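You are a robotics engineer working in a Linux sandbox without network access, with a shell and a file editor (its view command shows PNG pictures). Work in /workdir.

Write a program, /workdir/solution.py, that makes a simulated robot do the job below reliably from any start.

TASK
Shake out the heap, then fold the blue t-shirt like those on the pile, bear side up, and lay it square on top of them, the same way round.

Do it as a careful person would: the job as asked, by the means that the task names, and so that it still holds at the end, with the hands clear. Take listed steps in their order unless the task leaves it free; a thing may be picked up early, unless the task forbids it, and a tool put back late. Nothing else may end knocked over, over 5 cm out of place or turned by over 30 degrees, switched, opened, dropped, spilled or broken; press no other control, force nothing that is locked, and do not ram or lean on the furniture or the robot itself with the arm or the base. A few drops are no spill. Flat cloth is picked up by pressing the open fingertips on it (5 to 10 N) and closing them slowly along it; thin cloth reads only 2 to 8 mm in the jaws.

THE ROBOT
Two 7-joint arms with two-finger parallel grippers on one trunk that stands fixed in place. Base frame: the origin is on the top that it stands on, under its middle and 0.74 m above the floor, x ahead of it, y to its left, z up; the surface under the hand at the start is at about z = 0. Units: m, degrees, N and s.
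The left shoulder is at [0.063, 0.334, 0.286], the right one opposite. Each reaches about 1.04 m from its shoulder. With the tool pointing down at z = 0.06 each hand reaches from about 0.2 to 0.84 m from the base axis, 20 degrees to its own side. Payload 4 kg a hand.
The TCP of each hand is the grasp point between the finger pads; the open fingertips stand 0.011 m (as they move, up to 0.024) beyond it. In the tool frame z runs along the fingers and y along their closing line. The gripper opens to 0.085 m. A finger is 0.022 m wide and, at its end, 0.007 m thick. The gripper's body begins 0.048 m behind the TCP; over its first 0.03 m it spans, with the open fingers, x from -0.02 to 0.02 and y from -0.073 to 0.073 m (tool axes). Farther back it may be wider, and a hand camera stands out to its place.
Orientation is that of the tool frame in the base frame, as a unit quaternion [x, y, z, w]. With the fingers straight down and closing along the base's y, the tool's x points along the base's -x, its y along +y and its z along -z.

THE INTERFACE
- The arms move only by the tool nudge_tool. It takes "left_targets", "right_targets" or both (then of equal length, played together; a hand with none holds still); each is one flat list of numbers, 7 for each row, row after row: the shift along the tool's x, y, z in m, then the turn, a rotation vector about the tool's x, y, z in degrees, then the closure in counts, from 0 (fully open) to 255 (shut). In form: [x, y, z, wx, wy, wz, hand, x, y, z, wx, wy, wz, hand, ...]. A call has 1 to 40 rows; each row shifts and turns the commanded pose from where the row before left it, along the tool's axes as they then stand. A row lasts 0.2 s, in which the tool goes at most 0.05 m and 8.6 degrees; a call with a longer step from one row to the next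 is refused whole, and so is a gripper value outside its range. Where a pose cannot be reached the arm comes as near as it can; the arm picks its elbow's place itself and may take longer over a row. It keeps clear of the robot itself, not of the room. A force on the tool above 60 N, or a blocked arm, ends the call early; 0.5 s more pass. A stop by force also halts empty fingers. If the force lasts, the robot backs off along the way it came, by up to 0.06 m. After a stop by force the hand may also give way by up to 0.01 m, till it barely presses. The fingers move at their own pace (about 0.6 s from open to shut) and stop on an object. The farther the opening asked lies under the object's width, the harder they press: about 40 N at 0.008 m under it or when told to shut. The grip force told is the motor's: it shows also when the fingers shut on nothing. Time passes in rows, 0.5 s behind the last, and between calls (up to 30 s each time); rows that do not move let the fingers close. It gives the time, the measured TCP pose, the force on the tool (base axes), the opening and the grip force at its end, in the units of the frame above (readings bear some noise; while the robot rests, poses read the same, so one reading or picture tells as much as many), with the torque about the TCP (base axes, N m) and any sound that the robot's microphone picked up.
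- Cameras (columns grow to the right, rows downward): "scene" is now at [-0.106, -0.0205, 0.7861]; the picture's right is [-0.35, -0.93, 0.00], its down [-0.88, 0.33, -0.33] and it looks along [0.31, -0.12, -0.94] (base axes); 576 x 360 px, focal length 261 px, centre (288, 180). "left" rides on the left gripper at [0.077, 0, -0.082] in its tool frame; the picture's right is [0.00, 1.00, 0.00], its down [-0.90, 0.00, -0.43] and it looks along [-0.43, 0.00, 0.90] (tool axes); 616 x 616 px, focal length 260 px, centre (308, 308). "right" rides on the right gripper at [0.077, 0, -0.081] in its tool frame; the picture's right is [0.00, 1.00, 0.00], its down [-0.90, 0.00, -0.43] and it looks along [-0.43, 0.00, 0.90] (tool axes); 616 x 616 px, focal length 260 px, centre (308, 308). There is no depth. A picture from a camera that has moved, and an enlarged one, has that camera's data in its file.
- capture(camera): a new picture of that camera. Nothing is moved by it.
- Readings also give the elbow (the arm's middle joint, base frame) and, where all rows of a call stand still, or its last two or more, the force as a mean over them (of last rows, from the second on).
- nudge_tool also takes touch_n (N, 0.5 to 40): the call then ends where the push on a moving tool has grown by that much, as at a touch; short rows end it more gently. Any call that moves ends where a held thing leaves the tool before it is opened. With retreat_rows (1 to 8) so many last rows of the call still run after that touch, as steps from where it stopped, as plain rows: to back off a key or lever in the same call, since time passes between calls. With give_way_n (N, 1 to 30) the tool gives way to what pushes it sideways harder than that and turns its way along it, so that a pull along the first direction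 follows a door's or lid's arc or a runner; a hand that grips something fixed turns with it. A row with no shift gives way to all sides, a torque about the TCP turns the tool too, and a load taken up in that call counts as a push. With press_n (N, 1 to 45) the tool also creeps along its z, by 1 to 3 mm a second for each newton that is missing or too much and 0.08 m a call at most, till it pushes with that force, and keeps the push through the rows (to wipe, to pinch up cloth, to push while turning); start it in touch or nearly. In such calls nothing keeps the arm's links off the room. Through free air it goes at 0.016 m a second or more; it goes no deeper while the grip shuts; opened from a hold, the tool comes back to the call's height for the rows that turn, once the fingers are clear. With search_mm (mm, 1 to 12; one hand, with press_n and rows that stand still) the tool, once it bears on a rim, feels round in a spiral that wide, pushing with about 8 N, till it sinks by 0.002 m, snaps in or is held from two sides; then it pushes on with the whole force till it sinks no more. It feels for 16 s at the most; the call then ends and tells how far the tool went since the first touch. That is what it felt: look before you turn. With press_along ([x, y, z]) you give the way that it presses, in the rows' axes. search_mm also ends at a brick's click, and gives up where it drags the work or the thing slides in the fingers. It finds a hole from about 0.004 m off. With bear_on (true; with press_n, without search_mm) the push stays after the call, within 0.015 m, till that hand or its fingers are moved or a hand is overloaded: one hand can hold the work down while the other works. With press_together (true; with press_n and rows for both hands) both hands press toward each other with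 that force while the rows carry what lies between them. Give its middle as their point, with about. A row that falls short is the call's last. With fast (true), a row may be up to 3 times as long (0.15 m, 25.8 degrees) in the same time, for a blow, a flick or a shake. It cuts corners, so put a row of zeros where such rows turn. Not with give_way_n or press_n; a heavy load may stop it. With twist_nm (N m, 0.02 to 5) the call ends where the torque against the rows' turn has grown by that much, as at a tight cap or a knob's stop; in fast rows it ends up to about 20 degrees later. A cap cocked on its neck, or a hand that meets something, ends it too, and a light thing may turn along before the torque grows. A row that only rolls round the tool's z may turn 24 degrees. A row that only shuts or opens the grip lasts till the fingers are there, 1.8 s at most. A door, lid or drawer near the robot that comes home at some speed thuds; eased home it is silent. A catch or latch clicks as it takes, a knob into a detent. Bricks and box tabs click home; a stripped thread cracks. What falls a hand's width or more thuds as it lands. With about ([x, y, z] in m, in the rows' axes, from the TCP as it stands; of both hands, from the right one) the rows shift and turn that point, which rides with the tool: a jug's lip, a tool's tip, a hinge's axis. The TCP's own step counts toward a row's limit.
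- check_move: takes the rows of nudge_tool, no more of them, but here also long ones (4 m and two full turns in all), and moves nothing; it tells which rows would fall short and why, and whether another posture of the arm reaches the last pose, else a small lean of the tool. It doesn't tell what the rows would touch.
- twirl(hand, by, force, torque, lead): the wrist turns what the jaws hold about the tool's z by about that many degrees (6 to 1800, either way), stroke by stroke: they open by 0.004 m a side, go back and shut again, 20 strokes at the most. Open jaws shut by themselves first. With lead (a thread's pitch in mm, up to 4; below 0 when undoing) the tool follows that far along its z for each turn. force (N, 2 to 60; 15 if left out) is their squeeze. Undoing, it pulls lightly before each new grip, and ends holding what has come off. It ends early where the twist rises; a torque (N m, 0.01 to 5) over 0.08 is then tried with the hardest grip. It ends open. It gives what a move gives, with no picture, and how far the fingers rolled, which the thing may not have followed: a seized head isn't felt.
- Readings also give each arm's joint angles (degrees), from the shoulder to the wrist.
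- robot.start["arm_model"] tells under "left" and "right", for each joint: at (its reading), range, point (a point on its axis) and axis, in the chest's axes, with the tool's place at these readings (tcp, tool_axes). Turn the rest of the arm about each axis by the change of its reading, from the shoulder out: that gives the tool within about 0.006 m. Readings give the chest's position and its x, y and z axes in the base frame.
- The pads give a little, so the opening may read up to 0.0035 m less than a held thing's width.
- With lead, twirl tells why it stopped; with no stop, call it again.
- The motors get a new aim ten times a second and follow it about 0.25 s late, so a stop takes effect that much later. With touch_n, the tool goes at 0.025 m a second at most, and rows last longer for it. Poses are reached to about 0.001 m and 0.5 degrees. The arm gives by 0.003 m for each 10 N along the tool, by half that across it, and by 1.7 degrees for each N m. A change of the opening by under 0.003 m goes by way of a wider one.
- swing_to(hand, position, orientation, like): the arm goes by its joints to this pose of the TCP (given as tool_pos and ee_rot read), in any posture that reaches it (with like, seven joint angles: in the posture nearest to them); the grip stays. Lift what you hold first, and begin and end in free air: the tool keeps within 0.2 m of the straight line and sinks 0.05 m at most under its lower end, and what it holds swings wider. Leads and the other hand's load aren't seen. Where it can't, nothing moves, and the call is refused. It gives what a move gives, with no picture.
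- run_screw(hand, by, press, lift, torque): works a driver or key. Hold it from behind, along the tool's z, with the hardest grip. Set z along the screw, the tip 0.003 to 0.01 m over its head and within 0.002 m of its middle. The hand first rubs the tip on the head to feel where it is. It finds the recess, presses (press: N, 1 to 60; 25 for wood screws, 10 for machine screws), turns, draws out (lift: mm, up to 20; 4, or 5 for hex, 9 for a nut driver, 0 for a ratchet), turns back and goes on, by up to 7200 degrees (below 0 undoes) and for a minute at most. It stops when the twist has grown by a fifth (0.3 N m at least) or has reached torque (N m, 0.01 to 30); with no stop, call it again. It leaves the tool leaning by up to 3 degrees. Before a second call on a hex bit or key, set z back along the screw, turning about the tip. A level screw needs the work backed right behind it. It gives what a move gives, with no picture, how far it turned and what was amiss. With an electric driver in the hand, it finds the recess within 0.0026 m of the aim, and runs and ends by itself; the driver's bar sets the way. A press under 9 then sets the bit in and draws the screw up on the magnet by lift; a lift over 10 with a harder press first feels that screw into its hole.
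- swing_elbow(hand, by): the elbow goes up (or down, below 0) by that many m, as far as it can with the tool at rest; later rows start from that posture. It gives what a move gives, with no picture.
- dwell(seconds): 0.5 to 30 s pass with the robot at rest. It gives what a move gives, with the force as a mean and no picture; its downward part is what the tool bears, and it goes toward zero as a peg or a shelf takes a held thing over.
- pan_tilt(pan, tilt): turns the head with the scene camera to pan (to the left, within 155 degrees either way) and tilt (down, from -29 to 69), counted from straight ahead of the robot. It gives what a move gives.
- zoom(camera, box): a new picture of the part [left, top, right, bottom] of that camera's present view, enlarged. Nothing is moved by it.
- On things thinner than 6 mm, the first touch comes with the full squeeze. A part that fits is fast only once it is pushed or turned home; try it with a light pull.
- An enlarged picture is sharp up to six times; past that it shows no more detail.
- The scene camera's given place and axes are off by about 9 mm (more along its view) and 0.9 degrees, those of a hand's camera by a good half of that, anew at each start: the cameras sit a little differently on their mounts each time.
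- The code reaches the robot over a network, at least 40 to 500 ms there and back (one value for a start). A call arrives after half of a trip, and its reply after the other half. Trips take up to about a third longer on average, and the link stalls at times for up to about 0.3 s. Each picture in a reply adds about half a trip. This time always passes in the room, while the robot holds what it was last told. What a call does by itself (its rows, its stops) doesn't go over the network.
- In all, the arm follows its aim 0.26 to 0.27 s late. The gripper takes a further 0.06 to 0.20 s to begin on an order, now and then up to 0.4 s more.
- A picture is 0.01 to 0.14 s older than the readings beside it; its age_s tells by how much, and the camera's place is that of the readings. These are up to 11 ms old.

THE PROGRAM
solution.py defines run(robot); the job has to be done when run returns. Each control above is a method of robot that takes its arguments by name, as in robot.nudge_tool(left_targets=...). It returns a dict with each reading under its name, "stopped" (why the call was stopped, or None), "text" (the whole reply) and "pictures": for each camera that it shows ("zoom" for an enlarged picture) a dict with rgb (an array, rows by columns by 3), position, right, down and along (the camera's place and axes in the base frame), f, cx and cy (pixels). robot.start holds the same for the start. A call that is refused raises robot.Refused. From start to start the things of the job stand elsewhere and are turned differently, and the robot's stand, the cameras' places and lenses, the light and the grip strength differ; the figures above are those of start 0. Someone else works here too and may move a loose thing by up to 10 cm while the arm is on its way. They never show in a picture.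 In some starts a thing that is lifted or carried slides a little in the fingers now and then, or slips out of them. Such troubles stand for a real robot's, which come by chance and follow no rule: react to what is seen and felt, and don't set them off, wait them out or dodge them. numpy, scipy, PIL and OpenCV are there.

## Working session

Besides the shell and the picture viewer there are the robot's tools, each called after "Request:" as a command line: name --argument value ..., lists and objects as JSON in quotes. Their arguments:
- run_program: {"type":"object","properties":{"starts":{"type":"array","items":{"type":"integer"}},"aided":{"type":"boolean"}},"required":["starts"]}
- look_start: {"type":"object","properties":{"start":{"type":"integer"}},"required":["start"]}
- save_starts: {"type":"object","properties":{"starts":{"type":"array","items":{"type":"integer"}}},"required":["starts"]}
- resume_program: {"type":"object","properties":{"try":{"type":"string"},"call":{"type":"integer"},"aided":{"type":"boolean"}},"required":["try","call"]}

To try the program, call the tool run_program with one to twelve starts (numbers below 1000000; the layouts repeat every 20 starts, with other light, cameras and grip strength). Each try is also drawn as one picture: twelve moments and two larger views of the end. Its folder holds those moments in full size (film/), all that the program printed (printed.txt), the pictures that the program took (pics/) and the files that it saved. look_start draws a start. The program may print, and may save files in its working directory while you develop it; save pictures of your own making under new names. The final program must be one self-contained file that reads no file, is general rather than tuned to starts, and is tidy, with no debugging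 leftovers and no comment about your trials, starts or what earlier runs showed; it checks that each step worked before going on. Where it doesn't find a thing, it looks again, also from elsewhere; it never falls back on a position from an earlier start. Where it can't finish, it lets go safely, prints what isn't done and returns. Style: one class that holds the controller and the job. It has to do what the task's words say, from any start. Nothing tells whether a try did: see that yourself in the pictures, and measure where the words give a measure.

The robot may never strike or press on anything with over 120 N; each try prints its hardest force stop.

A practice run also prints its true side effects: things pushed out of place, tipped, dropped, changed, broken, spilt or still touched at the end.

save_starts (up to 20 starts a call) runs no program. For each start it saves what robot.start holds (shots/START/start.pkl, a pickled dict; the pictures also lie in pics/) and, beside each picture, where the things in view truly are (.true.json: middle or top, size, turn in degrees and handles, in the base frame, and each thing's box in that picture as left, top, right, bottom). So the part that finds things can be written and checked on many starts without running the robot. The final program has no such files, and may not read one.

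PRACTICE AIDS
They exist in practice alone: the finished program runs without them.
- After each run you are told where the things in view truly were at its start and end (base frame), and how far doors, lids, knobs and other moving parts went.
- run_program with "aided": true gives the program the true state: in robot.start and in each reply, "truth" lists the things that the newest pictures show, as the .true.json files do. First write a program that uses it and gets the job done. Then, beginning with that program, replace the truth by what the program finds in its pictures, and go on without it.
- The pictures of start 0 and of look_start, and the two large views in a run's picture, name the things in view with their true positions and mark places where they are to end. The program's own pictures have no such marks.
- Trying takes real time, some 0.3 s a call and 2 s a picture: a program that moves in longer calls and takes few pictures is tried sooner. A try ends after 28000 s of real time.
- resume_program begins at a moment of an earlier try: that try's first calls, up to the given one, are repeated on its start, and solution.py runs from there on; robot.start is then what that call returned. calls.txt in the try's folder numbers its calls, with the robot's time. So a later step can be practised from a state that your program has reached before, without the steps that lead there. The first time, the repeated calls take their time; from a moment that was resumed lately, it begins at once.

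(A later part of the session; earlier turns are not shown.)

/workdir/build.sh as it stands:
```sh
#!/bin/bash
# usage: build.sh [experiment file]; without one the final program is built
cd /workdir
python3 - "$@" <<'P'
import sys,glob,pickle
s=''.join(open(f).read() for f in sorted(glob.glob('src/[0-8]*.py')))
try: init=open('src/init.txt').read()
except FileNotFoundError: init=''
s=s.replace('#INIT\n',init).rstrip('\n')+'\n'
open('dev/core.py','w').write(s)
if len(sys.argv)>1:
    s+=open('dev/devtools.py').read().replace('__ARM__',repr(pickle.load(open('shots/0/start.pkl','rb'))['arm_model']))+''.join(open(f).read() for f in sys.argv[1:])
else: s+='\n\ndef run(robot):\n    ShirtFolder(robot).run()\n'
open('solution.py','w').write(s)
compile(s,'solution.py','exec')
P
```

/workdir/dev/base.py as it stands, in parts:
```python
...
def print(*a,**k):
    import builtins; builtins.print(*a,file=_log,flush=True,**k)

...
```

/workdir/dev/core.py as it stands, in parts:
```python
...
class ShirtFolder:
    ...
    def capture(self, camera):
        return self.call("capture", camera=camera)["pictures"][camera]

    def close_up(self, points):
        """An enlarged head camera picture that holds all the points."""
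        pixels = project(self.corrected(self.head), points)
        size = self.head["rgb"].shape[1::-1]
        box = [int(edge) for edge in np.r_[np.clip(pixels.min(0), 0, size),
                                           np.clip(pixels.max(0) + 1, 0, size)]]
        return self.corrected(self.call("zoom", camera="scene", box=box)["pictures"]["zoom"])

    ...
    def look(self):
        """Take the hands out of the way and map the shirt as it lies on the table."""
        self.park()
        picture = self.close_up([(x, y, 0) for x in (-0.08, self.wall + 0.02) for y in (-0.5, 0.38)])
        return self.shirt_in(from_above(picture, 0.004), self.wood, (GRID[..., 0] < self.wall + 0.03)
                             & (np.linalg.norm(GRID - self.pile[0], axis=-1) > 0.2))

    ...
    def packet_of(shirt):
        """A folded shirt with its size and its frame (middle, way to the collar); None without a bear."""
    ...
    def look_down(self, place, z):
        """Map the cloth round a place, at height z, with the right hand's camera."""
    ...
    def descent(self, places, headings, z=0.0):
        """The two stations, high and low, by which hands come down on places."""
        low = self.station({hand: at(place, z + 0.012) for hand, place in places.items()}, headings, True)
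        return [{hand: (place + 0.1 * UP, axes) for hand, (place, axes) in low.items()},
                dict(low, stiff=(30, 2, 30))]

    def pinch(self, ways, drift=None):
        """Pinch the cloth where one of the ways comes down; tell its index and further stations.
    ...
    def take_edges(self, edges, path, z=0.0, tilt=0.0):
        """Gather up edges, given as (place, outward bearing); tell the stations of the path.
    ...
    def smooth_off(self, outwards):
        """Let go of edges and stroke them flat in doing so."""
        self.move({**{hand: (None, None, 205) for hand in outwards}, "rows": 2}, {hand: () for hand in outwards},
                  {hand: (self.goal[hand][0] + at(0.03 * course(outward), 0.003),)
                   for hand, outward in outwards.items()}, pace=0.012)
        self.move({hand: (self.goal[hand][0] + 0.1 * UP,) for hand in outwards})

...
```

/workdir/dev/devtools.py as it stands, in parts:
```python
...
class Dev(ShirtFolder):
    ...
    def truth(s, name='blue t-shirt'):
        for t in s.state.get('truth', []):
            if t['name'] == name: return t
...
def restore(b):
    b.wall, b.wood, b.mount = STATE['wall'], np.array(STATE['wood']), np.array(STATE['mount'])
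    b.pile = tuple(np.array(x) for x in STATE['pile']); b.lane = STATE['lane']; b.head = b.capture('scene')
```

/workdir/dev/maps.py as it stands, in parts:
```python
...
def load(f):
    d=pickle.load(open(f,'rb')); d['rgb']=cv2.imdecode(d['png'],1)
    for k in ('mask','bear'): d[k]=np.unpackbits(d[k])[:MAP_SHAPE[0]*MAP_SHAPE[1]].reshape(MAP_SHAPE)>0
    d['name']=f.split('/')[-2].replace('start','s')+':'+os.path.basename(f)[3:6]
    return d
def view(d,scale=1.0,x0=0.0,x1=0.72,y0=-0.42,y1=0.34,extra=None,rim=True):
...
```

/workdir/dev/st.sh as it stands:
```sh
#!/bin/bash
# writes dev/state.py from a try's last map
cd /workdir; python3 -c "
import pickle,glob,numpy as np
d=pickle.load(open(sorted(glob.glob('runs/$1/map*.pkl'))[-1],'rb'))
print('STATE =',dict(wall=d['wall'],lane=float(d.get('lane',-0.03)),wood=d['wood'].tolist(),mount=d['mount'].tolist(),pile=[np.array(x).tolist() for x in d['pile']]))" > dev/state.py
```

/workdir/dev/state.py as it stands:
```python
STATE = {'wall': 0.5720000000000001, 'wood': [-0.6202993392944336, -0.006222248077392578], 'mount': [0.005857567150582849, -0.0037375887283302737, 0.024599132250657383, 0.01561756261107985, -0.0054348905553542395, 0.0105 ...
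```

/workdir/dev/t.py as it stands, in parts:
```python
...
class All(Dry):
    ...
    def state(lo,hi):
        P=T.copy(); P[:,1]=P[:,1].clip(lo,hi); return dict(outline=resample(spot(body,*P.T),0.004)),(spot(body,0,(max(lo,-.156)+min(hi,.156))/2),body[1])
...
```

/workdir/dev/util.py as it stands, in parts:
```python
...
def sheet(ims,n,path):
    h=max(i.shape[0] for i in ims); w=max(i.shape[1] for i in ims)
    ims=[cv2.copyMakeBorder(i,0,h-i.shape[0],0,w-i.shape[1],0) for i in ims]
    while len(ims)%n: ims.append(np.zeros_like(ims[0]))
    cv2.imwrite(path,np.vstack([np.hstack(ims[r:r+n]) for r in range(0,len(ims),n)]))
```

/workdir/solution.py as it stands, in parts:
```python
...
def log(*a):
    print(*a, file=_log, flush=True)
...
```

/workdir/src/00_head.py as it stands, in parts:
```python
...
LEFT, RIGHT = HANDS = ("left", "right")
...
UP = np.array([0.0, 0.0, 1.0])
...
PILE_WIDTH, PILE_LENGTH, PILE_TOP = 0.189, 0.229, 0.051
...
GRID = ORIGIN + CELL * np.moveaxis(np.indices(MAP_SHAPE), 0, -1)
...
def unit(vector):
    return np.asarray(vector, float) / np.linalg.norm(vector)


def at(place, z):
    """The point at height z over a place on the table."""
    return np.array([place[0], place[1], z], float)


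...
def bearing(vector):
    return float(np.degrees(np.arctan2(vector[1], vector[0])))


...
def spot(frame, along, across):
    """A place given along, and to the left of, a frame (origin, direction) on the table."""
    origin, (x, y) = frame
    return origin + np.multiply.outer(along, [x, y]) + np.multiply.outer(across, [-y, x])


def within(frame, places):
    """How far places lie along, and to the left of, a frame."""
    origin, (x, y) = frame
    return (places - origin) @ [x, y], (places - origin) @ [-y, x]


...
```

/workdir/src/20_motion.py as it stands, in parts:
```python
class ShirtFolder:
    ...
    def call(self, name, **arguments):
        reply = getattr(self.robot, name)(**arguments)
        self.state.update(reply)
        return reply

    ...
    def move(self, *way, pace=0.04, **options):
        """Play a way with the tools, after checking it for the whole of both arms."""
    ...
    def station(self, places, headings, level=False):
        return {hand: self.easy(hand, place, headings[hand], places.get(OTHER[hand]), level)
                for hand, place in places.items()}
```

View /workdir/pics/a.png

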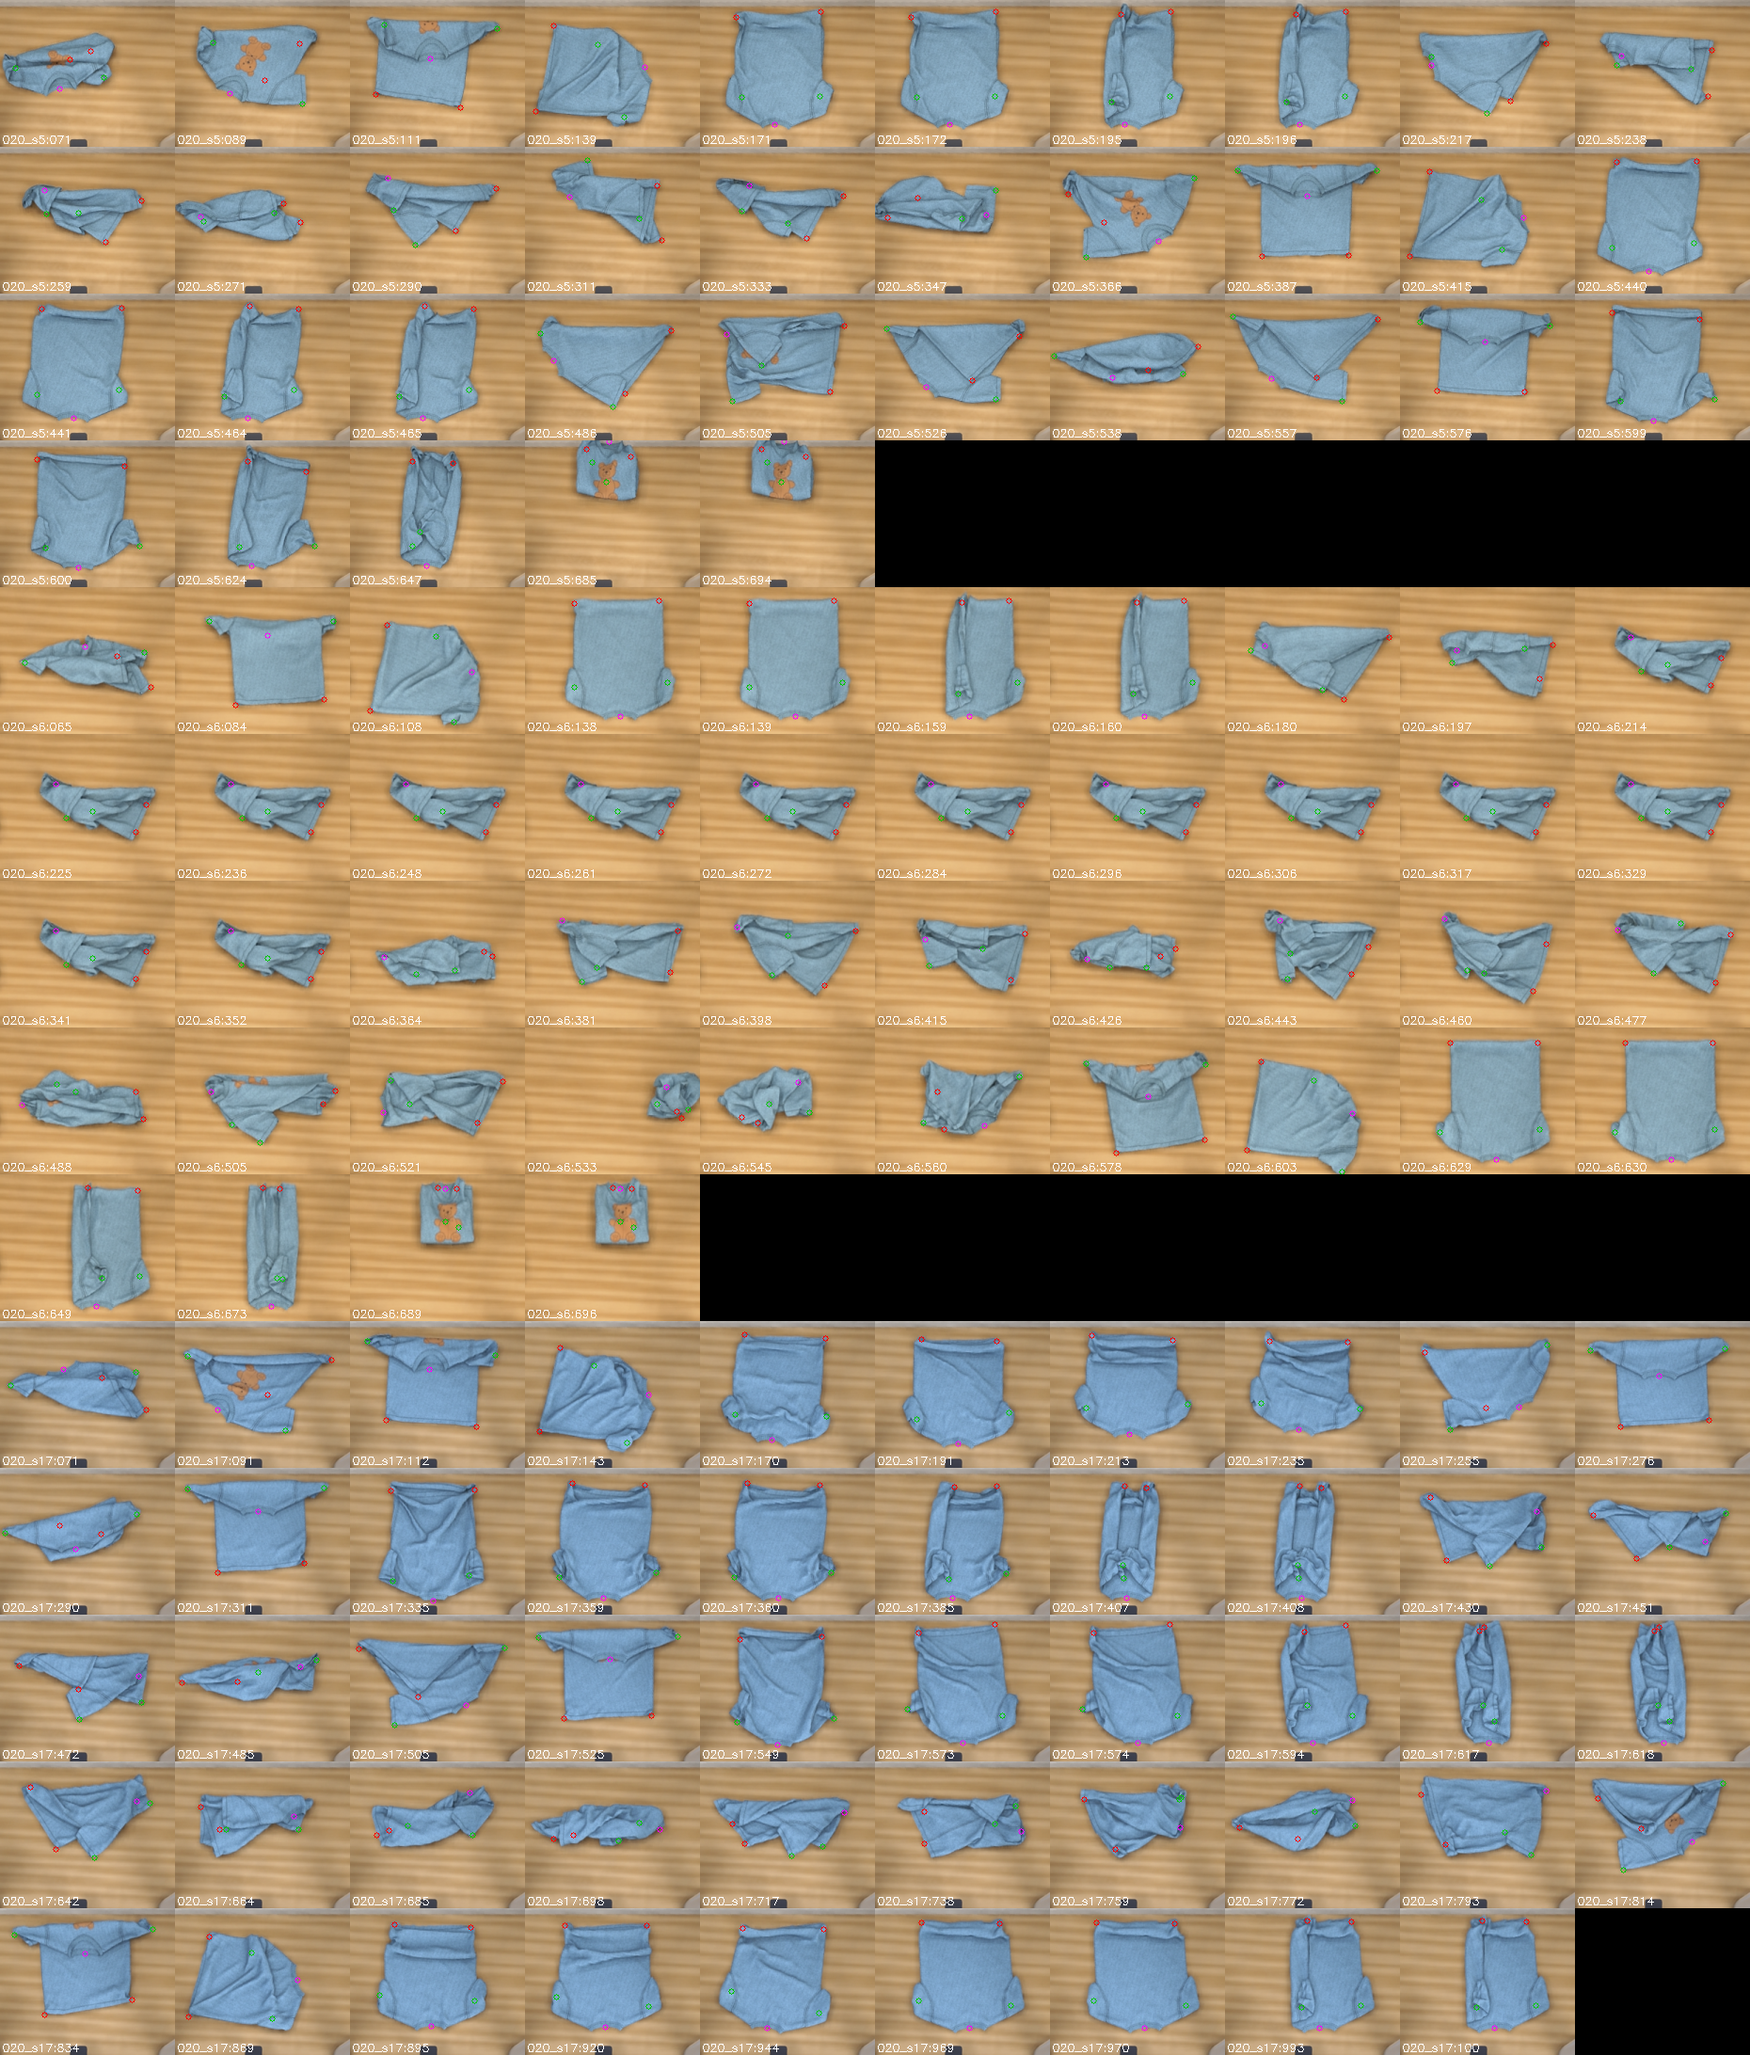

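```bash
cd /workdir; cat > dev/m4.py <<'P'
# last fold sequence and the stack: m4.py SCALE RUN starts
import sys,re; sys.path.insert(0,'/workdir/dev')
from maps import *
scale,run=float(sys.argv[1]),sys.argv[2]; ims=[]; S=int(250*scale)
for d in ([f'/workdir/runs/{run}_start{s}' for s in sys.argv[3:]] or sorted(glob.glob(f'/workdir/runs/{run}_start*'))):
    L=open(d+'/log.txt').read().split('\n'); n=0; seq=[]; last=None
    for l in L:
        m=re.match(r'\[(\d+)\]',l)
        if m: n=int(m.group(1))
        if 'NOTE sleeves' in l and 'stack' not in prev and 'find_pile' not in prev: seq=[]
        if m and ' zoom' in l and 'fold_up' in l: seq.append(n)
        if m and ' capture' in l and 'look_down' in l and 'find_pile' not in l: last=n
        if m: prev=l
    row=[]
    for k in seq[:4]:
        D=load(f'{d}/map{k:03d}.pkl'); w=min(D['wall'],0.69); y=GRID[D['mask']][:,1].mean(); row.append(cv2.resize(view(D,scale,w-0.48,w+0.02,y-0.25,y+0.25,rim=False),(S,S)))
    if not row: continue
    row+=[0*row[0]]*(4-len(row))
    if last:
        D=load(f'{d}/map{last:03d}.pkl'); x,y=D['pile'][0]
        def ex(im,px): cv2.polylines(im,[np.array([px(p) for p in spot(D['pile'],np.array([1,1,-1,-1])*.1145,np.array([1,-1,-1,1])*.0945)])],True,(0,255,255))
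        row.append(cv2.resize(view(D,scale*1.39,x-0.18,x+0.18,y-0.18,y+0.18,rim=False,extra=ex),(S,S)))
    else: row.append(0*row[0])
    ims+=row
util.sheet(ims,5 if scale>0.8 else 10,'/workdir/pics/a.png')
P
python3 dev/m4.py 0.9 020 5 6 7 9 10 13 15 16 18
```

```text
(no output)
```

View /workdir/pics/a.png

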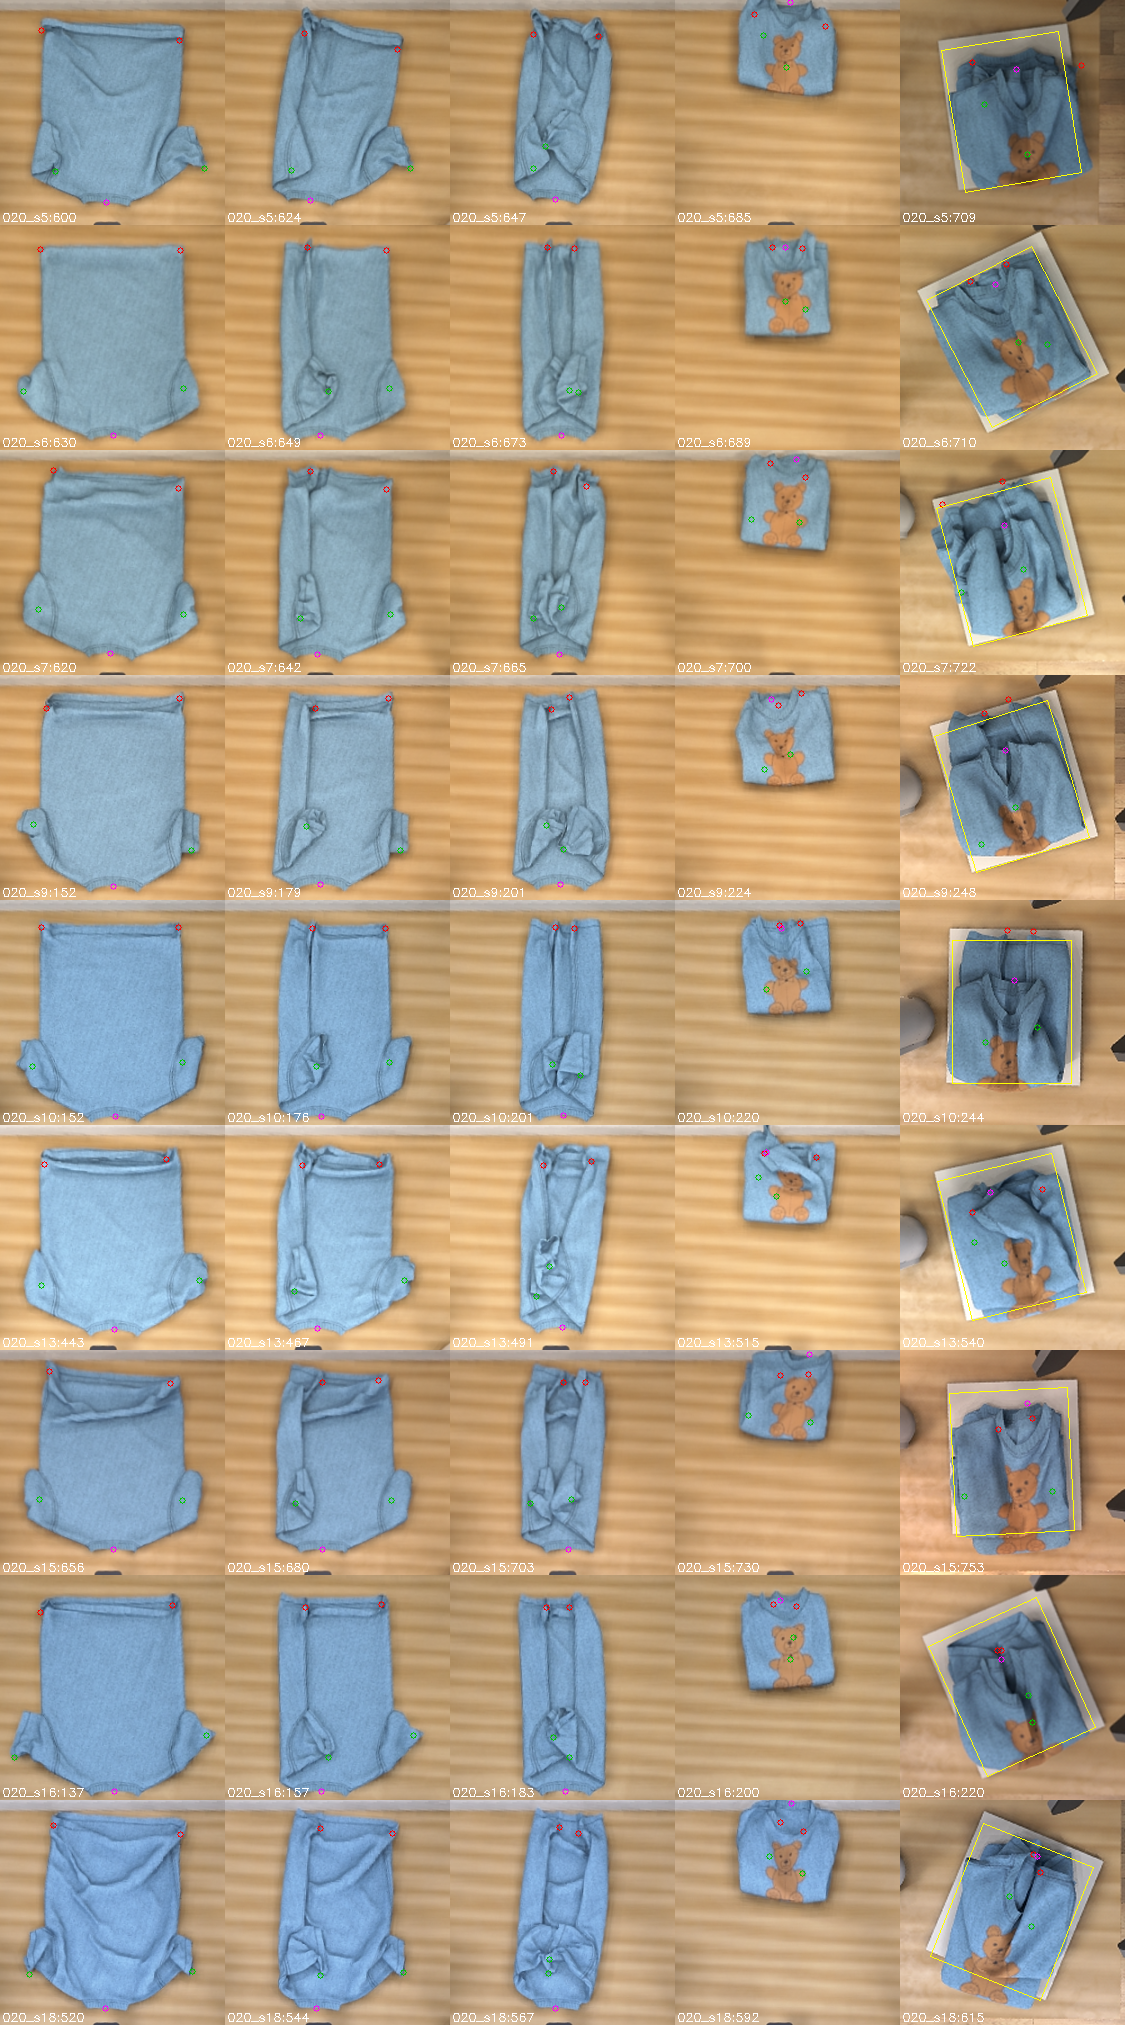

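```bash
cd /workdir; grep -E "^\[(21[5-9]|22[0-2])\]" runs/020_start6/log.txt | cut -c1-230; echo; grep -E "^\[(16[5-9])\]" -A3 runs/020_start1/log.txt | cut -c1-400 | head -24; cat runs/020_start11/log.txt | head -5 | cut -c1-500
```

```text
[215] swing_to real 4.1 t=528.0 approach<pinch | l [0.5763, 0.2682, 0.1604] w 0.0247 F [1.1, -0.2, -1.7] q [-28, 71, -94, 82, 71, 96, 62] m 0.048 dq 4 like [-28, 74, -98, 82, 75, 100, 60]
[216] swing_to real 2.8 t=530.1 approach<pinch | l [0.5434, 0.1103, 0.135] w 0.0247 F [-0.1, -0.7, 0.3] q [-9, 76, -97, 81, 78, 99, 83] m 0.040 dq 5 like [-9, 80, -102, 82, 81, 103, 82]
[217] swing_elbow real 0.9 t=531.2 approach<pinch<draw_out<first_with_room | l [0.5433, 0.1103, 0.1349] w 0.0247 F [0.7, -0.5, -0.5] q [-9, 78, -100, 82, 80, 101, 82] m 0.033
[218] nudge_tool real 3.0 t=532.7 pinch<draw_out<first_with_room | l [0.5431, 0.1101, 0.0347] w 0.0387 F [0.2, 0.1, 0.4] q [-10, 85, -91, 86, 85, 91, 81] m 0.060 e 0.6
[219] nudge_tool real 15.3 t=535.8 pinch<draw_out<first_with_room | l [0.5439, 0.1106, 0.024] w 0.0001 F [-1.0, 0.5, 7.6] q [-10, 86, -90, 87, 86, 90, 81] m 0.059 e 11.0
[220] nudge_tool real 9.6 t=537.7 pinch<draw_out<first_with_room | l [0.5416, 0.1105, 0.0307] w 0.0387 F [-0.3, 0.4, 0.4] q [-10, 85, -90, 86, 85, 91, 81] m 0.060 e 4.8
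[221] nudge_tool real 54.6 t=549.9 pinch<draw_out<first_with_room | l [0.5426, 0.1107, 0.0239] w 0.0 F [-0.3, 2.2, 8.9] q [-10, 85, -90, 87, 85, 90, 81] m 0.059 e 11.1
[222] nudge_tool real 7.8 t=552.4 let_go<recover<spread | l [0.5413, 0.1096, 0.1185] w 0.0248 F [-0.2, -0.5, 0.0] q [-10, 77, -95, 83, 78, 96, 82] m 0.046 e 5.7

[165] swing_to real 2.5 t=382.8 approach<pinch | l [0.5139, 0.2263, 0.1502] w 0.025 F [0.1, 0.1, 0.9] q [-28, 59, -87, 131, 105, 79, -68] m 0.027 dq 3 like [-28, 61, -89, 132, 105, 81, -67]
[166] swing_to real 1.7 t=384.7 approach<pinch | l [0.5191, 0.1385, 0.1546] w 0.025 F [0.6, -0.8, -0.1] q [-13, 51, -70, 136, 124, 71, -89] m 0.006 dq 1 like [-13, 52, -70, 136, 124, 72, -89]
[167] swing_to real 3.2 t=388.0 approach<pinch | l [0.5521, 0.0743, 0.1212] w 0.025 F [0.0, 0.0, 0.3] q [9, 72, -59, 129, 140, 105, -138] m 0.003 dq 1 like [9, 73, -60, 130, 140, 106, -137]
   plan room 0.002 under way True lean 1 cpu 0.03
[168] nudge_tool real 4.0 t=389.5 pinch<shake_out<first_with_room | l [0.5543, 0.0745, 0.0237] w 0.0394 F [0.4, -0.5, 2.7] q [10, 81, -46, 127, 154, 102, -146] m 0.000 e 2.8 | r [0.5184, -0.2049, 0.0283] w 0.0379 F [0.1, -0.8, 0.9] q [-8, 76, -62, 135, 130, 95, -141] m 0.020 e 3.6
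   plan room 0.002 under way True lean 0 cpu 0.01
[169] nudge_tool real 74.3 t=398.8 pinch<shake_out<first_with_room | l [0.5728, 0.0696, 0.0162] w 0.0052 F [-0.7, -2.0, 5.8] q [9, 81, -45, 124, 155, 98, -144] m -0.018 e 22.0 | r [0.5245, -0.2041, 0.0269] w 0.0083 F [-0.5, 2.9, 7.7] q [-8, 76, -61, 134, 131, 95, -141] m 0.020 e 5.8
   plan room -0.012 under way True lean 20 cpu 0.21
   NOTE trouble the arms have no room to go on
   plan room -0.018 under way True lean 11 cpu 0.06
   NOTE tilt 0
[1] pan_tilt real 1.0 t=1.6 get_ready
[2] capture real 0.7 t=1.6 capture<survey<get_ready
   truth {'own_corners': [[0.055, -0.064, 0.001], [0.064, -0.136, 0.001], [-0.039, -0.192, 0.001], [0.136, -0.088, 0.001]], 'neck': [0.037, -0.227, 0.005], 'lies_open': 0.2, 'top_z': 0.111}
[3] swing_to real 0.8 t=3.7 duck<get_ready STOP stopped (left hand): the force on the tool passed its limit at 60 N (the readings are from after the stop); the commanded pose is now the measured one | l [0.5298, -0.0807, 0.2164] w 0.0851 F [-0.5, -0.4, 0.5] q [42, 53, 4, 39, -3, 93, 140] m -0.049 dq 2 like [42, 55, 4, 40, -3, 93, 140] !! the left forearm leant on something, up to 6 N !! stops so far: 1, the hardest at 60 N
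```

```bash
cd /workdir; for s in 16 10 9 15 18 6; do echo == $s; grep -E "stack|take_edges<stack" runs/020_start$s/log.txt | grep -v swing | tail -9 | sed 's/ q \[[^]]*\]//g' | cut -c1-170 | grep -E "zoom|pinch|t=[0-9.]* stack"; done; dev/st.sh 020_start16; cat dev/state.py
cat > dev/e14.py <<'P'
def report(b, tag):
    for t in b.state.get('truth', []):
        f = lambda p: tuple(round(float(v), 3) for v in within(b.pile, np.array(p[:2])))
        if t['name'] == 'blue t-shirt': print(tag, 'hem', f(t['own_corners'][0]), f(t['own_corners'][1]), 'neck', f(t['neck']), 'mid', f(t['centre']), 'top', t['top_z'], 'open', t['lies_open'], 'w', b.state['right_gripper_width'])
        if t['name'].startswith('folded') and t['centre'][2] > 0.03: print(tag, '   pile', f(t['centre']))
def shot(b, tag):
    b.close_up(at(b.goal[RIGHT][0], 0.02) + 0.26 * np.array([[1, .7, 0], [-.3, -.6, 0], [1, -.6, 0], [-.3, .7, 0]])); b.capture(RIGHT); report(b, tag)
def slide(b, fold, inset, heights):
    axle, end = 0.15, 0.15 - PILE_LENGTH / 2
    corner = spot(b.pile, 0.27, 0)
    stops = [spot(fold, axle, 0), spot(fold, axle - 0.1, 0), np.array([max(corner[0] + 0.07, 0.32), max(corner[1] + 0.1, b.pile[0][1] + 0.05)]), corner, spot(b.pile, end, 0)]
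    track = interpolate.BSpline([0, 0, 0, 1, 2, 3, 3, 3], stops, 2); path = []
    for share in np.r_[np.linspace(0, 2, 11)[1:], np.linspace(2, 3, 9)[1:]]:
        ahead = unit(track(share, 1)); place = track(share) + (axle - inset) * ahead
        left = np.linalg.norm(place - spot(b.pile, inset - PILE_LENGTH / 2, 0))
        path.append((at(place, np.interp(left, *heights)), bearing(-ahead) - bearing(fold[1]), left))
    return path
def main(b):
    global AJAR, TAB
    restore(b)
    packet = b.packet_of(b.look()); frame = packet["middle"], packet["frame"][1]
    along, across = within(frame, packet["outline"])
    fold = spot(frame, along[np.abs(across) < 0.015].min() + 0.002, 0), frame[1]
    t = b.truth(); print('before', [np.round(within(fold, np.array(p[:2])), 3) - [0.1145, 0] for p in t['own_corners'][:2] + [t['neck'], t['centre']]], t['top_z'], t['lies_open'])
    b.call('pan_tilt', pan=-50, tilt=55); b.head = b.capture('scene')
    path = slide(b, fold, INSET, HEIGHTS)
    if MODE == 'lateral':
        AJAR = GAP
        ways = [b.descent({RIGHT: spot(fold, INSET, 0)}, {RIGHT: bearing(fold[1]) + h}) + [b.station({RIGHT: p}, {RIGHT: bearing(fold[1]) + h + t}, True) for p, t, _ in path] for h in (180, 0)]
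        w = b.pinch(ways)[1]
    else:
        TAB = INSET
        w = b.take_edges({RIGHT: (fold[0], bearing(-fold[1]))}, [({RIGHT: p}, {RIGHT: t}) for p, t, _ in path], tilt=TILT)
    shot(b, 'pinched')
    left = np.array([p[2] for p in path]); done = 0
    for mark in (0.33, 0.2, 0.1, -1):
        k = (left > mark).sum(); b.move(*w[done:k], pace=0.025); done = k; shot(b, f'left {left[k-1]:.2f}')
    if MODE == 'lateral':
        b.move({RIGHT: (at(b.goal[RIGHT][0], PILE_TOP + 0.008),)}, {RIGHT: (None, None, 60), 'rows': 6}, {'rows': 2}, {RIGHT: (b.goal[RIGHT][0] + 0.08 * UP,)})
    else: b.smooth_off({RIGHT: bearing(-b.pile[1])})
    b.look_down(b.pile[0], PILE_TOP + 0.015); report(b, 'end')
P
echo "MODE='lateral'; INSET=0.013; GAP=165; TILT=0; HEIGHTS=[0,0.06,0.15,0.25,0.32],[0.072,0.078,0.108,0.108,0.025]" > dev/par.py; ./build.sh dev/state.py dev/par.py dev/e14.py
```

```text
== 16
[211] nudge_tool real 5.6 t=465.4 pinch<take_edges<stack | r [0.4832, -0.0533, 0.0342] w 0.0387 F [0.5, 0.0, 0.4] m 0.080 e 0.9
[212] nudge_tool real 28.1 t=468.1 pinch<take_edges<stack | r [0.5021, -0.0506, 0.0318] w 0.0059 F [-0.9, -0.5, 2.9] m 0.075 e 2.8
[213] nudge_tool real 93.9 t=476.9 stack | r [0.1783, -0.595, 0.1177] w 0.0048 F [-0.5, 0.4, -0.7] m 0.048 e 4.2
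[214] nudge_tool real 28.5 t=478.8 stack | r [0.0544, -0.6477, 0.0952] w 0.0044 F [1.2, -0.1, 0.3] m 0.042 e 4.8
== 10
[236] nudge_tool real 4.0 t=593.7 pinch<take_edges<stack | r [0.4112, -0.0161, 0.0349] w 0.0389 F [-0.1, -1.0, 1.1] m 0.069 e 1.6
[237] nudge_tool real 17.5 t=596.1 pinch<take_edges<stack | r [0.4292, -0.0143, 0.0316] w 0.0049 F [-1.7, 0.9, 4.5] m 0.073 e 2.9
[238] nudge_tool real 73.9 t=605.0 stack | r [0.1833, -0.5445, 0.1161] w 0.0043 F [-0.4, 0.4, 0.5] m 0.034 e 2.0
[239] nudge_tool real 29.0 t=607.7 stack | r [-0.0028, -0.5402, 0.0874] w 0.0043 F [1.5, 0.1, 1.4] m 0.032 e 2.7
== 9
[239] nudge_tool real 8.0 t=522.2 pinch<take_edges<stack | r [0.4278, -0.0128, 0.034] w 0.0384 F [0.2, 0.4, 1.2] m 0.072 e 1.9
[240] nudge_tool real 24.6 t=524.4 pinch<take_edges<stack | r [0.4445, -0.0105, 0.0316] w 0.0035 F [-1.5, -0.5, 6.4] m 0.071 e 4.1
[241] nudge_tool real 83.8 t=533.0 stack | r [0.1246, -0.5572, 0.112] w 0.0031 F [1.1, 0.2, 0.1] m 0.031 e 1.6
[242] nudge_tool real 17.2 t=534.8 stack | r [-0.0064, -0.5955, 0.089] w 0.0031 F [-0.4, 0.3, 0.5] m 0.032 e 2.5
== 15
[745] nudge_tool real 4.5 t=1929.5 pinch<take_edges<stack | r [0.3965, -0.0053, 0.038] w 0.0387 F [0.1, 0.5, -0.6] m 0.056 e 4.0
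[746] nudge_tool real 10.5 t=1931.9 pinch<take_edges<stack | r [0.4161, -0.0063, 0.0292] w 0.0071 F [-1.9, 1.0, 3.7] m 0.052 e 5.5
[747] nudge_tool real 45.4 t=1940.9 stack | r [0.1354, -0.576, 0.1153] w 0.0038 F [0.0, 0.1, -0.5] m 0.037 e 2.6
[748] nudge_tool real 21.0 t=1943.9 stack | r [-0.0935, -0.5801, 0.0868] w 0.0038 F [1.5, -0.3, 0.8] m 0.035 e 4.3
== 18
[606] nudge_tool real 3.4 t=1477.9 pinch<take_edges<stack | r [0.3916, -0.0069, 0.0343] w 0.0388 F [-0.3, 0.2, 2.1] m 0.037 e 1.7
[607] nudge_tool real 11.3 t=1480.2 pinch<take_edges<stack | r [0.41, -0.0081, 0.03] w 0.0038 F [-0.1, -0.3, 3.7] m 0.035 e 4.2
[608] nudge_tool real 49.9 t=1488.8 stack | r [0.1944, -0.7183, 0.0634] w 0.0031 F [-0.3, -0.2, -0.3] m 0.044 e 2.3
[609] nudge_tool real 29.0 t=1492.8 stack | r [-0.0821, -0.5697, 0.0917] w 0.0031 F [0.6, -0.6, 0.1] m 0.035 e 3.7
== 6
[701] nudge_tool real 3.0 t=1796.1 pinch<take_edges<stack | r [0.4729, -0.07, 0.035] w 0.0388 F [-0.5, -0.7, -0.4] m 0.024 e 1.2
[702] nudge_tool real 11.5 t=1798.4 pinch<take_edges<stack | r [0.4896, -0.0673, 0.0287] w 0.0037 F [-1.1, 1.0, 6.8] m 0.021 e 6.3
[703] nudge_tool real 42.2 t=1807.2 stack | r [0.2052, -0.6084, 0.1025] w 0.0033 F [0.8, 0.4, 0.1] m 0.050 e 1.5
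[704] nudge_tool real 10.7 t=1808.7 stack | r [0.1208, -0.6507, 0.0902] w 0.0033 F [0.8, -0.7, -0.1] m 0.043 e 2.8
STATE = {'wall': 0.724, 'lane': -0.052000000000000046, 'wood': [-0.46076536178588867, 0.0022513866424560547], 'mount': [0.0010808111861144397, 0.001561460541870231, 0.020809710563500422, 0.00037688937568837477, 0.00485042826472601, 0.007524996524748136], 'pile': [[0.126941978931427, -0.6097327470779419], [0.9097349416424062, 0.41518951811779603]]}
```

Request:
resume_program --try "020_start16" --call 200 --aided true

```text
start 16: the program ran to its end; ended at 481 s after 29 calls; force stops 0; side effects: none; picture: runs/021_start16/film.png
truly, at the start (base frame, m): blue t-shirt middle [0.191, -0.187, 0.032], its own corners (two of the hem, then the upper outer ends) [[0.196, -0.266, 0.001], [0.186, -0.194, 0.001], [0.289, -0.137, 0.001], [0.114, -0.242, 0.001]], the middle of its top edge [0.213, -0.103, 0.005], 21% lying open; folded blue t-shirt middle [0.135, -0.613, 0.04], turned -65.0 degrees; folded blue t-shirt middle [0.142, -0.607, 0.019], turned -68.0 degrees; stacking board middle [0.138, -0.607, 0.005], turned -66.0 degrees
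truly, at the end (base frame, m): blue t-shirt middle [0.12, -0.614, 0.066], its own corners (two of the hem, then the upper outer ends) [[0.21, -0.543, 0.064], [0.229, -0.578, 0.063], [0.108, -0.615, 0.056], [0.154, -0.612, 0.065]], the middle of its top edge [0.173, -0.597, 0.064], 28% lying open; folded blue t-shirt middle [0.131, -0.615, 0.04], turned -65.0 degrees; folded blue t-shirt middle [0.142, -0.607, 0.019], turned -68.0 degrees; guest towel middle [0.447, 0.349, 0.023], its own corners [[0.572, 0.378, 0.001], [0.459, 0.391, 0.004], [0.301, 0.406, 0.003], [0.434, 0.307, 0.017]], 18% lying open; stacking board middle [0.138, -0.607, 0.005], turned -66.0 degrees
before [array([0.052, 0.022]), array([ 0.04 , -0.028]), array([0.059, 0.005]), array([-0.049, -0.   ])] 0.039 0.27
pinched hem (0.715, 0.328) (0.692, 0.287) neck (0.714, 0.312) mid (0.616, 0.34) top 0.043 open 0.26 w 0.0029
left 0.34 hem (0.376, 0.095) (0.396, 0.074) neck (0.358, 0.057) mid (0.302, 0.018) top 0.052 open 0.29 w 0.0026
left 0.34    pile (0.006, -0.006)
left 0.22 hem (0.288, 0.026) (0.286, -0.01) neck (0.241, -0.002) mid (0.188, -0.003) top 0.115 open 0.23 w 0.0026
left 0.22    pile (0.006, -0.006)
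left 0.11 hem (0.191, 0.026) (0.191, -0.01) neck (0.147, -0.008) mid (0.094, -0.002) top 0.104 open 0.25 w 0.0026
left 0.11    pile (0.002, -0.006)
left 0.00 hem (0.106, 0.025) (0.108, -0.013) neck (0.049, -0.006) mid (-0.006, -0.002) top 0.1 open 0.27 w 0.0026
left 0.00    pile (0.002, -0.006)
end hem (0.103, 0.026) (0.106, -0.014) neck (0.047, -0.008) mid (-0.008, -0.001) top 0.098 open 0.28 w 0.0853
end    pile (0.002, -0.006)
```

```bash
cd /workdir; ls runs/021_start16/pics | tr '\n' ' '; cat > dev/sl.py <<'P'
import sys,re,glob,cv2,numpy as np; sys.path.insert(0,'/workdir/dev'); import util
ims=[]
for r in sys.argv[1:]:
    d=glob.glob(f'/workdir/runs/{r}_start*')[0]
    Z=sorted(glob.glob(d+'/pics/*zoom.png'))[1:]
    row=Z[:5]+[sorted(glob.glob(d+'/pics/*right.png'))[-1]]
    for f in row:
        im=cv2.imread(f)
        if 'right' in f: im=im[120:480,130:490]
        k=400/max(im.shape[:2]); im=cv2.resize(im,None,fx=k,fy=k,interpolation=cv2.INTER_AREA); cv2.putText(im,r+' '+f.split('/')[-1][:3],(2,12),0,0.4,(0,255,255),1); ims.append(im)
util.sheet(ims,3,'/workdir/pics/a.png')
P
python3 dev/sl.py 021
```

```text
238_zoom.json 238_zoom.png 239_scene.json 239_scene.png 240_zoom.json 240_zoom.png 242_scene.json 242_scene.png 249_zoom.json 249_zoom.png 250_right.json 250_right.png 252_zoom.json 252_zoom.png 253_right.json 253_right.png 255_zoom.json 255_zoom.png 256_right.json 256_right.png 259_zoom.json 259_zoom.png 260_right.json 260_right.png 262_zoom.json 262_zoom.png 263_right.json 263_right.png 268_right.json 268_right.png 
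```

View /workdir/pics/a.png

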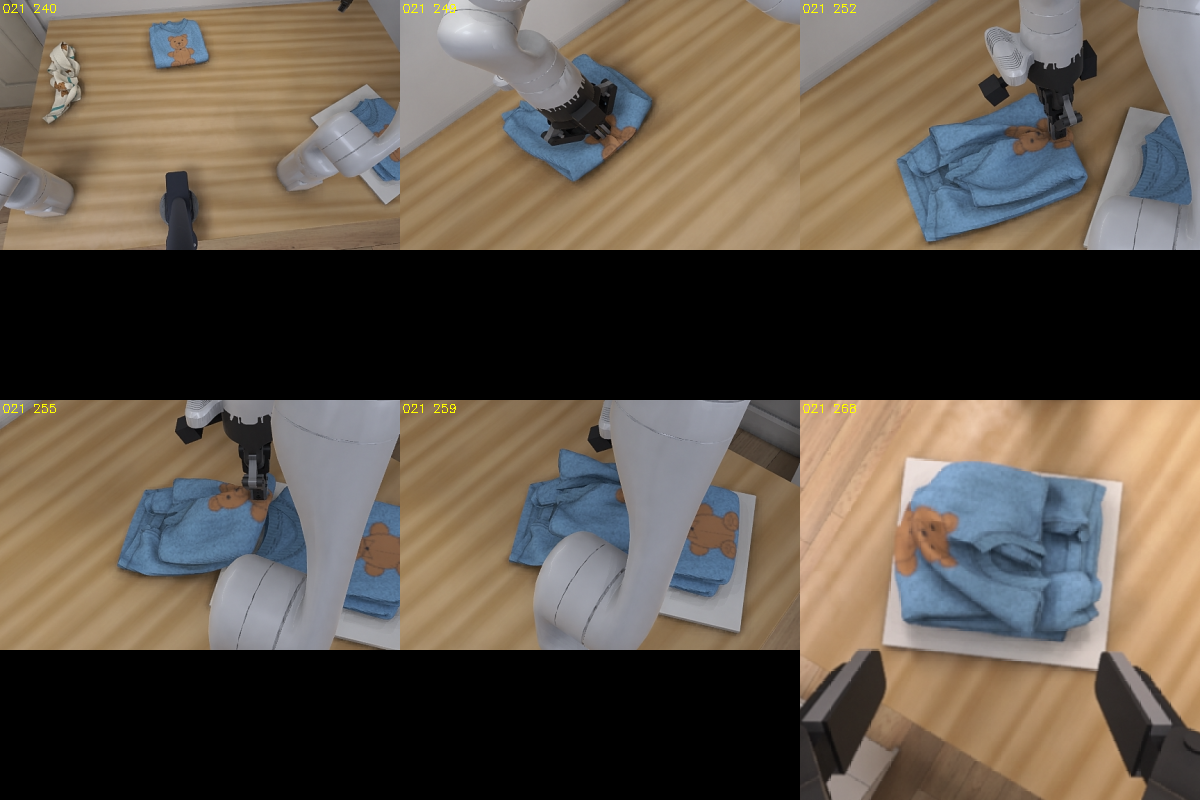

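```bash
cd /workdir; python3 - <<'P'
s=open('dev/e14.py').read()
s=s.replace("""        TAB = INSET
""","""        TAB = INSET; AJAR = GAP; old = b.descent
        def descent(*a):
            hi, lo = old(*a); hi[RIGHT] = lo[RIGHT][0] + 0.05 * UP - at(0.05 * SLANT * fold[1], 0), hi[RIGHT][1]; return [hi, lo]
        b.descent = descent
""")
s=s.replace("    b.call('pan_tilt', pan=-50, tilt=55); b.head = b.capture('scene')\n","    b.call('pan_tilt', pan=-30, tilt=55); b.head = b.capture('scene')\n")
s=s.replace("; b.capture(RIGHT); report(b, tag)","; tag == 'pinched' and b.capture(RIGHT); report(b, tag)").replace("(0.33, 0.2, 0.1, -1)","(0.33, 0.2, -1)")
open('dev/e14.py','w').write(s)
s=open('dev/sl.py').read()
s=s.replace("row=Z[:5]+[sorted(glob.glob(d+'/pics/*right.png'))[-1]]","R=sorted(glob.glob(d+'/pics/*right.png')); row=[R[-2]]+Z[-3:-1]+[R[-1]]").replace("util.sheet(ims,3","util.sheet(ims,4").replace("im=im[120:480,130:490]","im=im[130:400,130:490] if f==R[-1] else im[260:530,130:490]")
open('dev/sl.py','w').write(s)
P
echo "MODE='edge'; INSET=0.012; GAP=140; TILT=0; SLANT=1; HEIGHTS=[0,0.06,0.15,0.25,0.32],[0.072,0.078,0.108,0.108,0.025]" > dev/par.py; ./build.sh dev/state.py dev/par.py dev/e14.py
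```

```text
(no output)
```

Request:
resume_program --try "020_start16" --call 200 --aided true

```text
start 16: the program ran to its end; ended at 471 s after 23 calls; force stops 0; side effects: none; picture: runs/022_start16/film.png
truly, at the start (base frame, m): blue t-shirt middle [0.191, -0.187, 0.032], its own corners (two of the hem, then the upper outer ends) [[0.196, -0.266, 0.001], [0.186, -0.194, 0.001], [0.289, -0.137, 0.001], [0.114, -0.242, 0.001]], the middle of its top edge [0.213, -0.103, 0.005], 21% lying open; folded blue t-shirt middle [0.135, -0.613, 0.04], turned -65.0 degrees; folded blue t-shirt middle [0.142, -0.607, 0.019], turned -68.0 degrees; stacking board middle [0.138, -0.607, 0.005], turned -66.0 degrees
truly, at the end (base frame, m): blue t-shirt middle [0.096, -0.623, 0.064], its own corners (two of the hem, then the upper outer ends) [[0.182, -0.562, 0.066], [0.188, -0.605, 0.059], [0.071, -0.638, 0.059], [0.119, -0.627, 0.059]], the middle of its top edge [0.185, -0.575, 0.066], 28% lying open; folded blue t-shirt middle [0.135, -0.613, 0.04], turned -65.0 degrees; folded blue t-shirt middle [0.142, -0.607, 0.019], turned -68.0 degrees; guest towel middle [0.447, 0.349, 0.023], its own corners [[0.572, 0.378, 0.001], [0.459, 0.391, 0.004], [0.301, 0.406, 0.003], [0.434, 0.307, 0.017]], 18% lying open; stacking board middle [0.138, -0.607, 0.005], turned -66.0 degrees
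before [array([0.052, 0.022]), array([ 0.04 , -0.028]), array([0.059, 0.005]), array([-0.049, -0.001])] 0.039 0.27
pinched hem (0.721, 0.33) (0.693, 0.286) neck (0.722, 0.311) mid (0.623, 0.339) top 0.047 open 0.25 w 0.0047
left 0.34 hem (0.356, 0.081) (0.379, 0.036) neck (0.371, 0.071) mid (0.292, 0.003) top 0.052 open 0.26 w 0.0045
left 0.34    pile (0.006, -0.006)
left 0.22 hem (0.245, 0.025) (0.235, -0.025) neck (0.254, 0.008) mid (0.161, -0.006) top 0.124 open 0.21 w 0.0045
left 0.22    pile (0.006, -0.006)
left 0.00 hem (0.069, 0.02) (0.058, -0.021) neck (0.067, 0.007) mid (-0.032, 0.001) top 0.096 open 0.27 w 0.0045
left 0.00    pile (0.006, -0.006)
end hem (0.07, 0.021) (0.058, -0.021) neck (0.067, 0.007) mid (-0.034, 0.001) top 0.087 open 0.28 w 0.0854
end    pile (0.006, -0.006)
```

```bash
cd /workdir; python3 dev/sl.py 022
```

```text
(no output)
```

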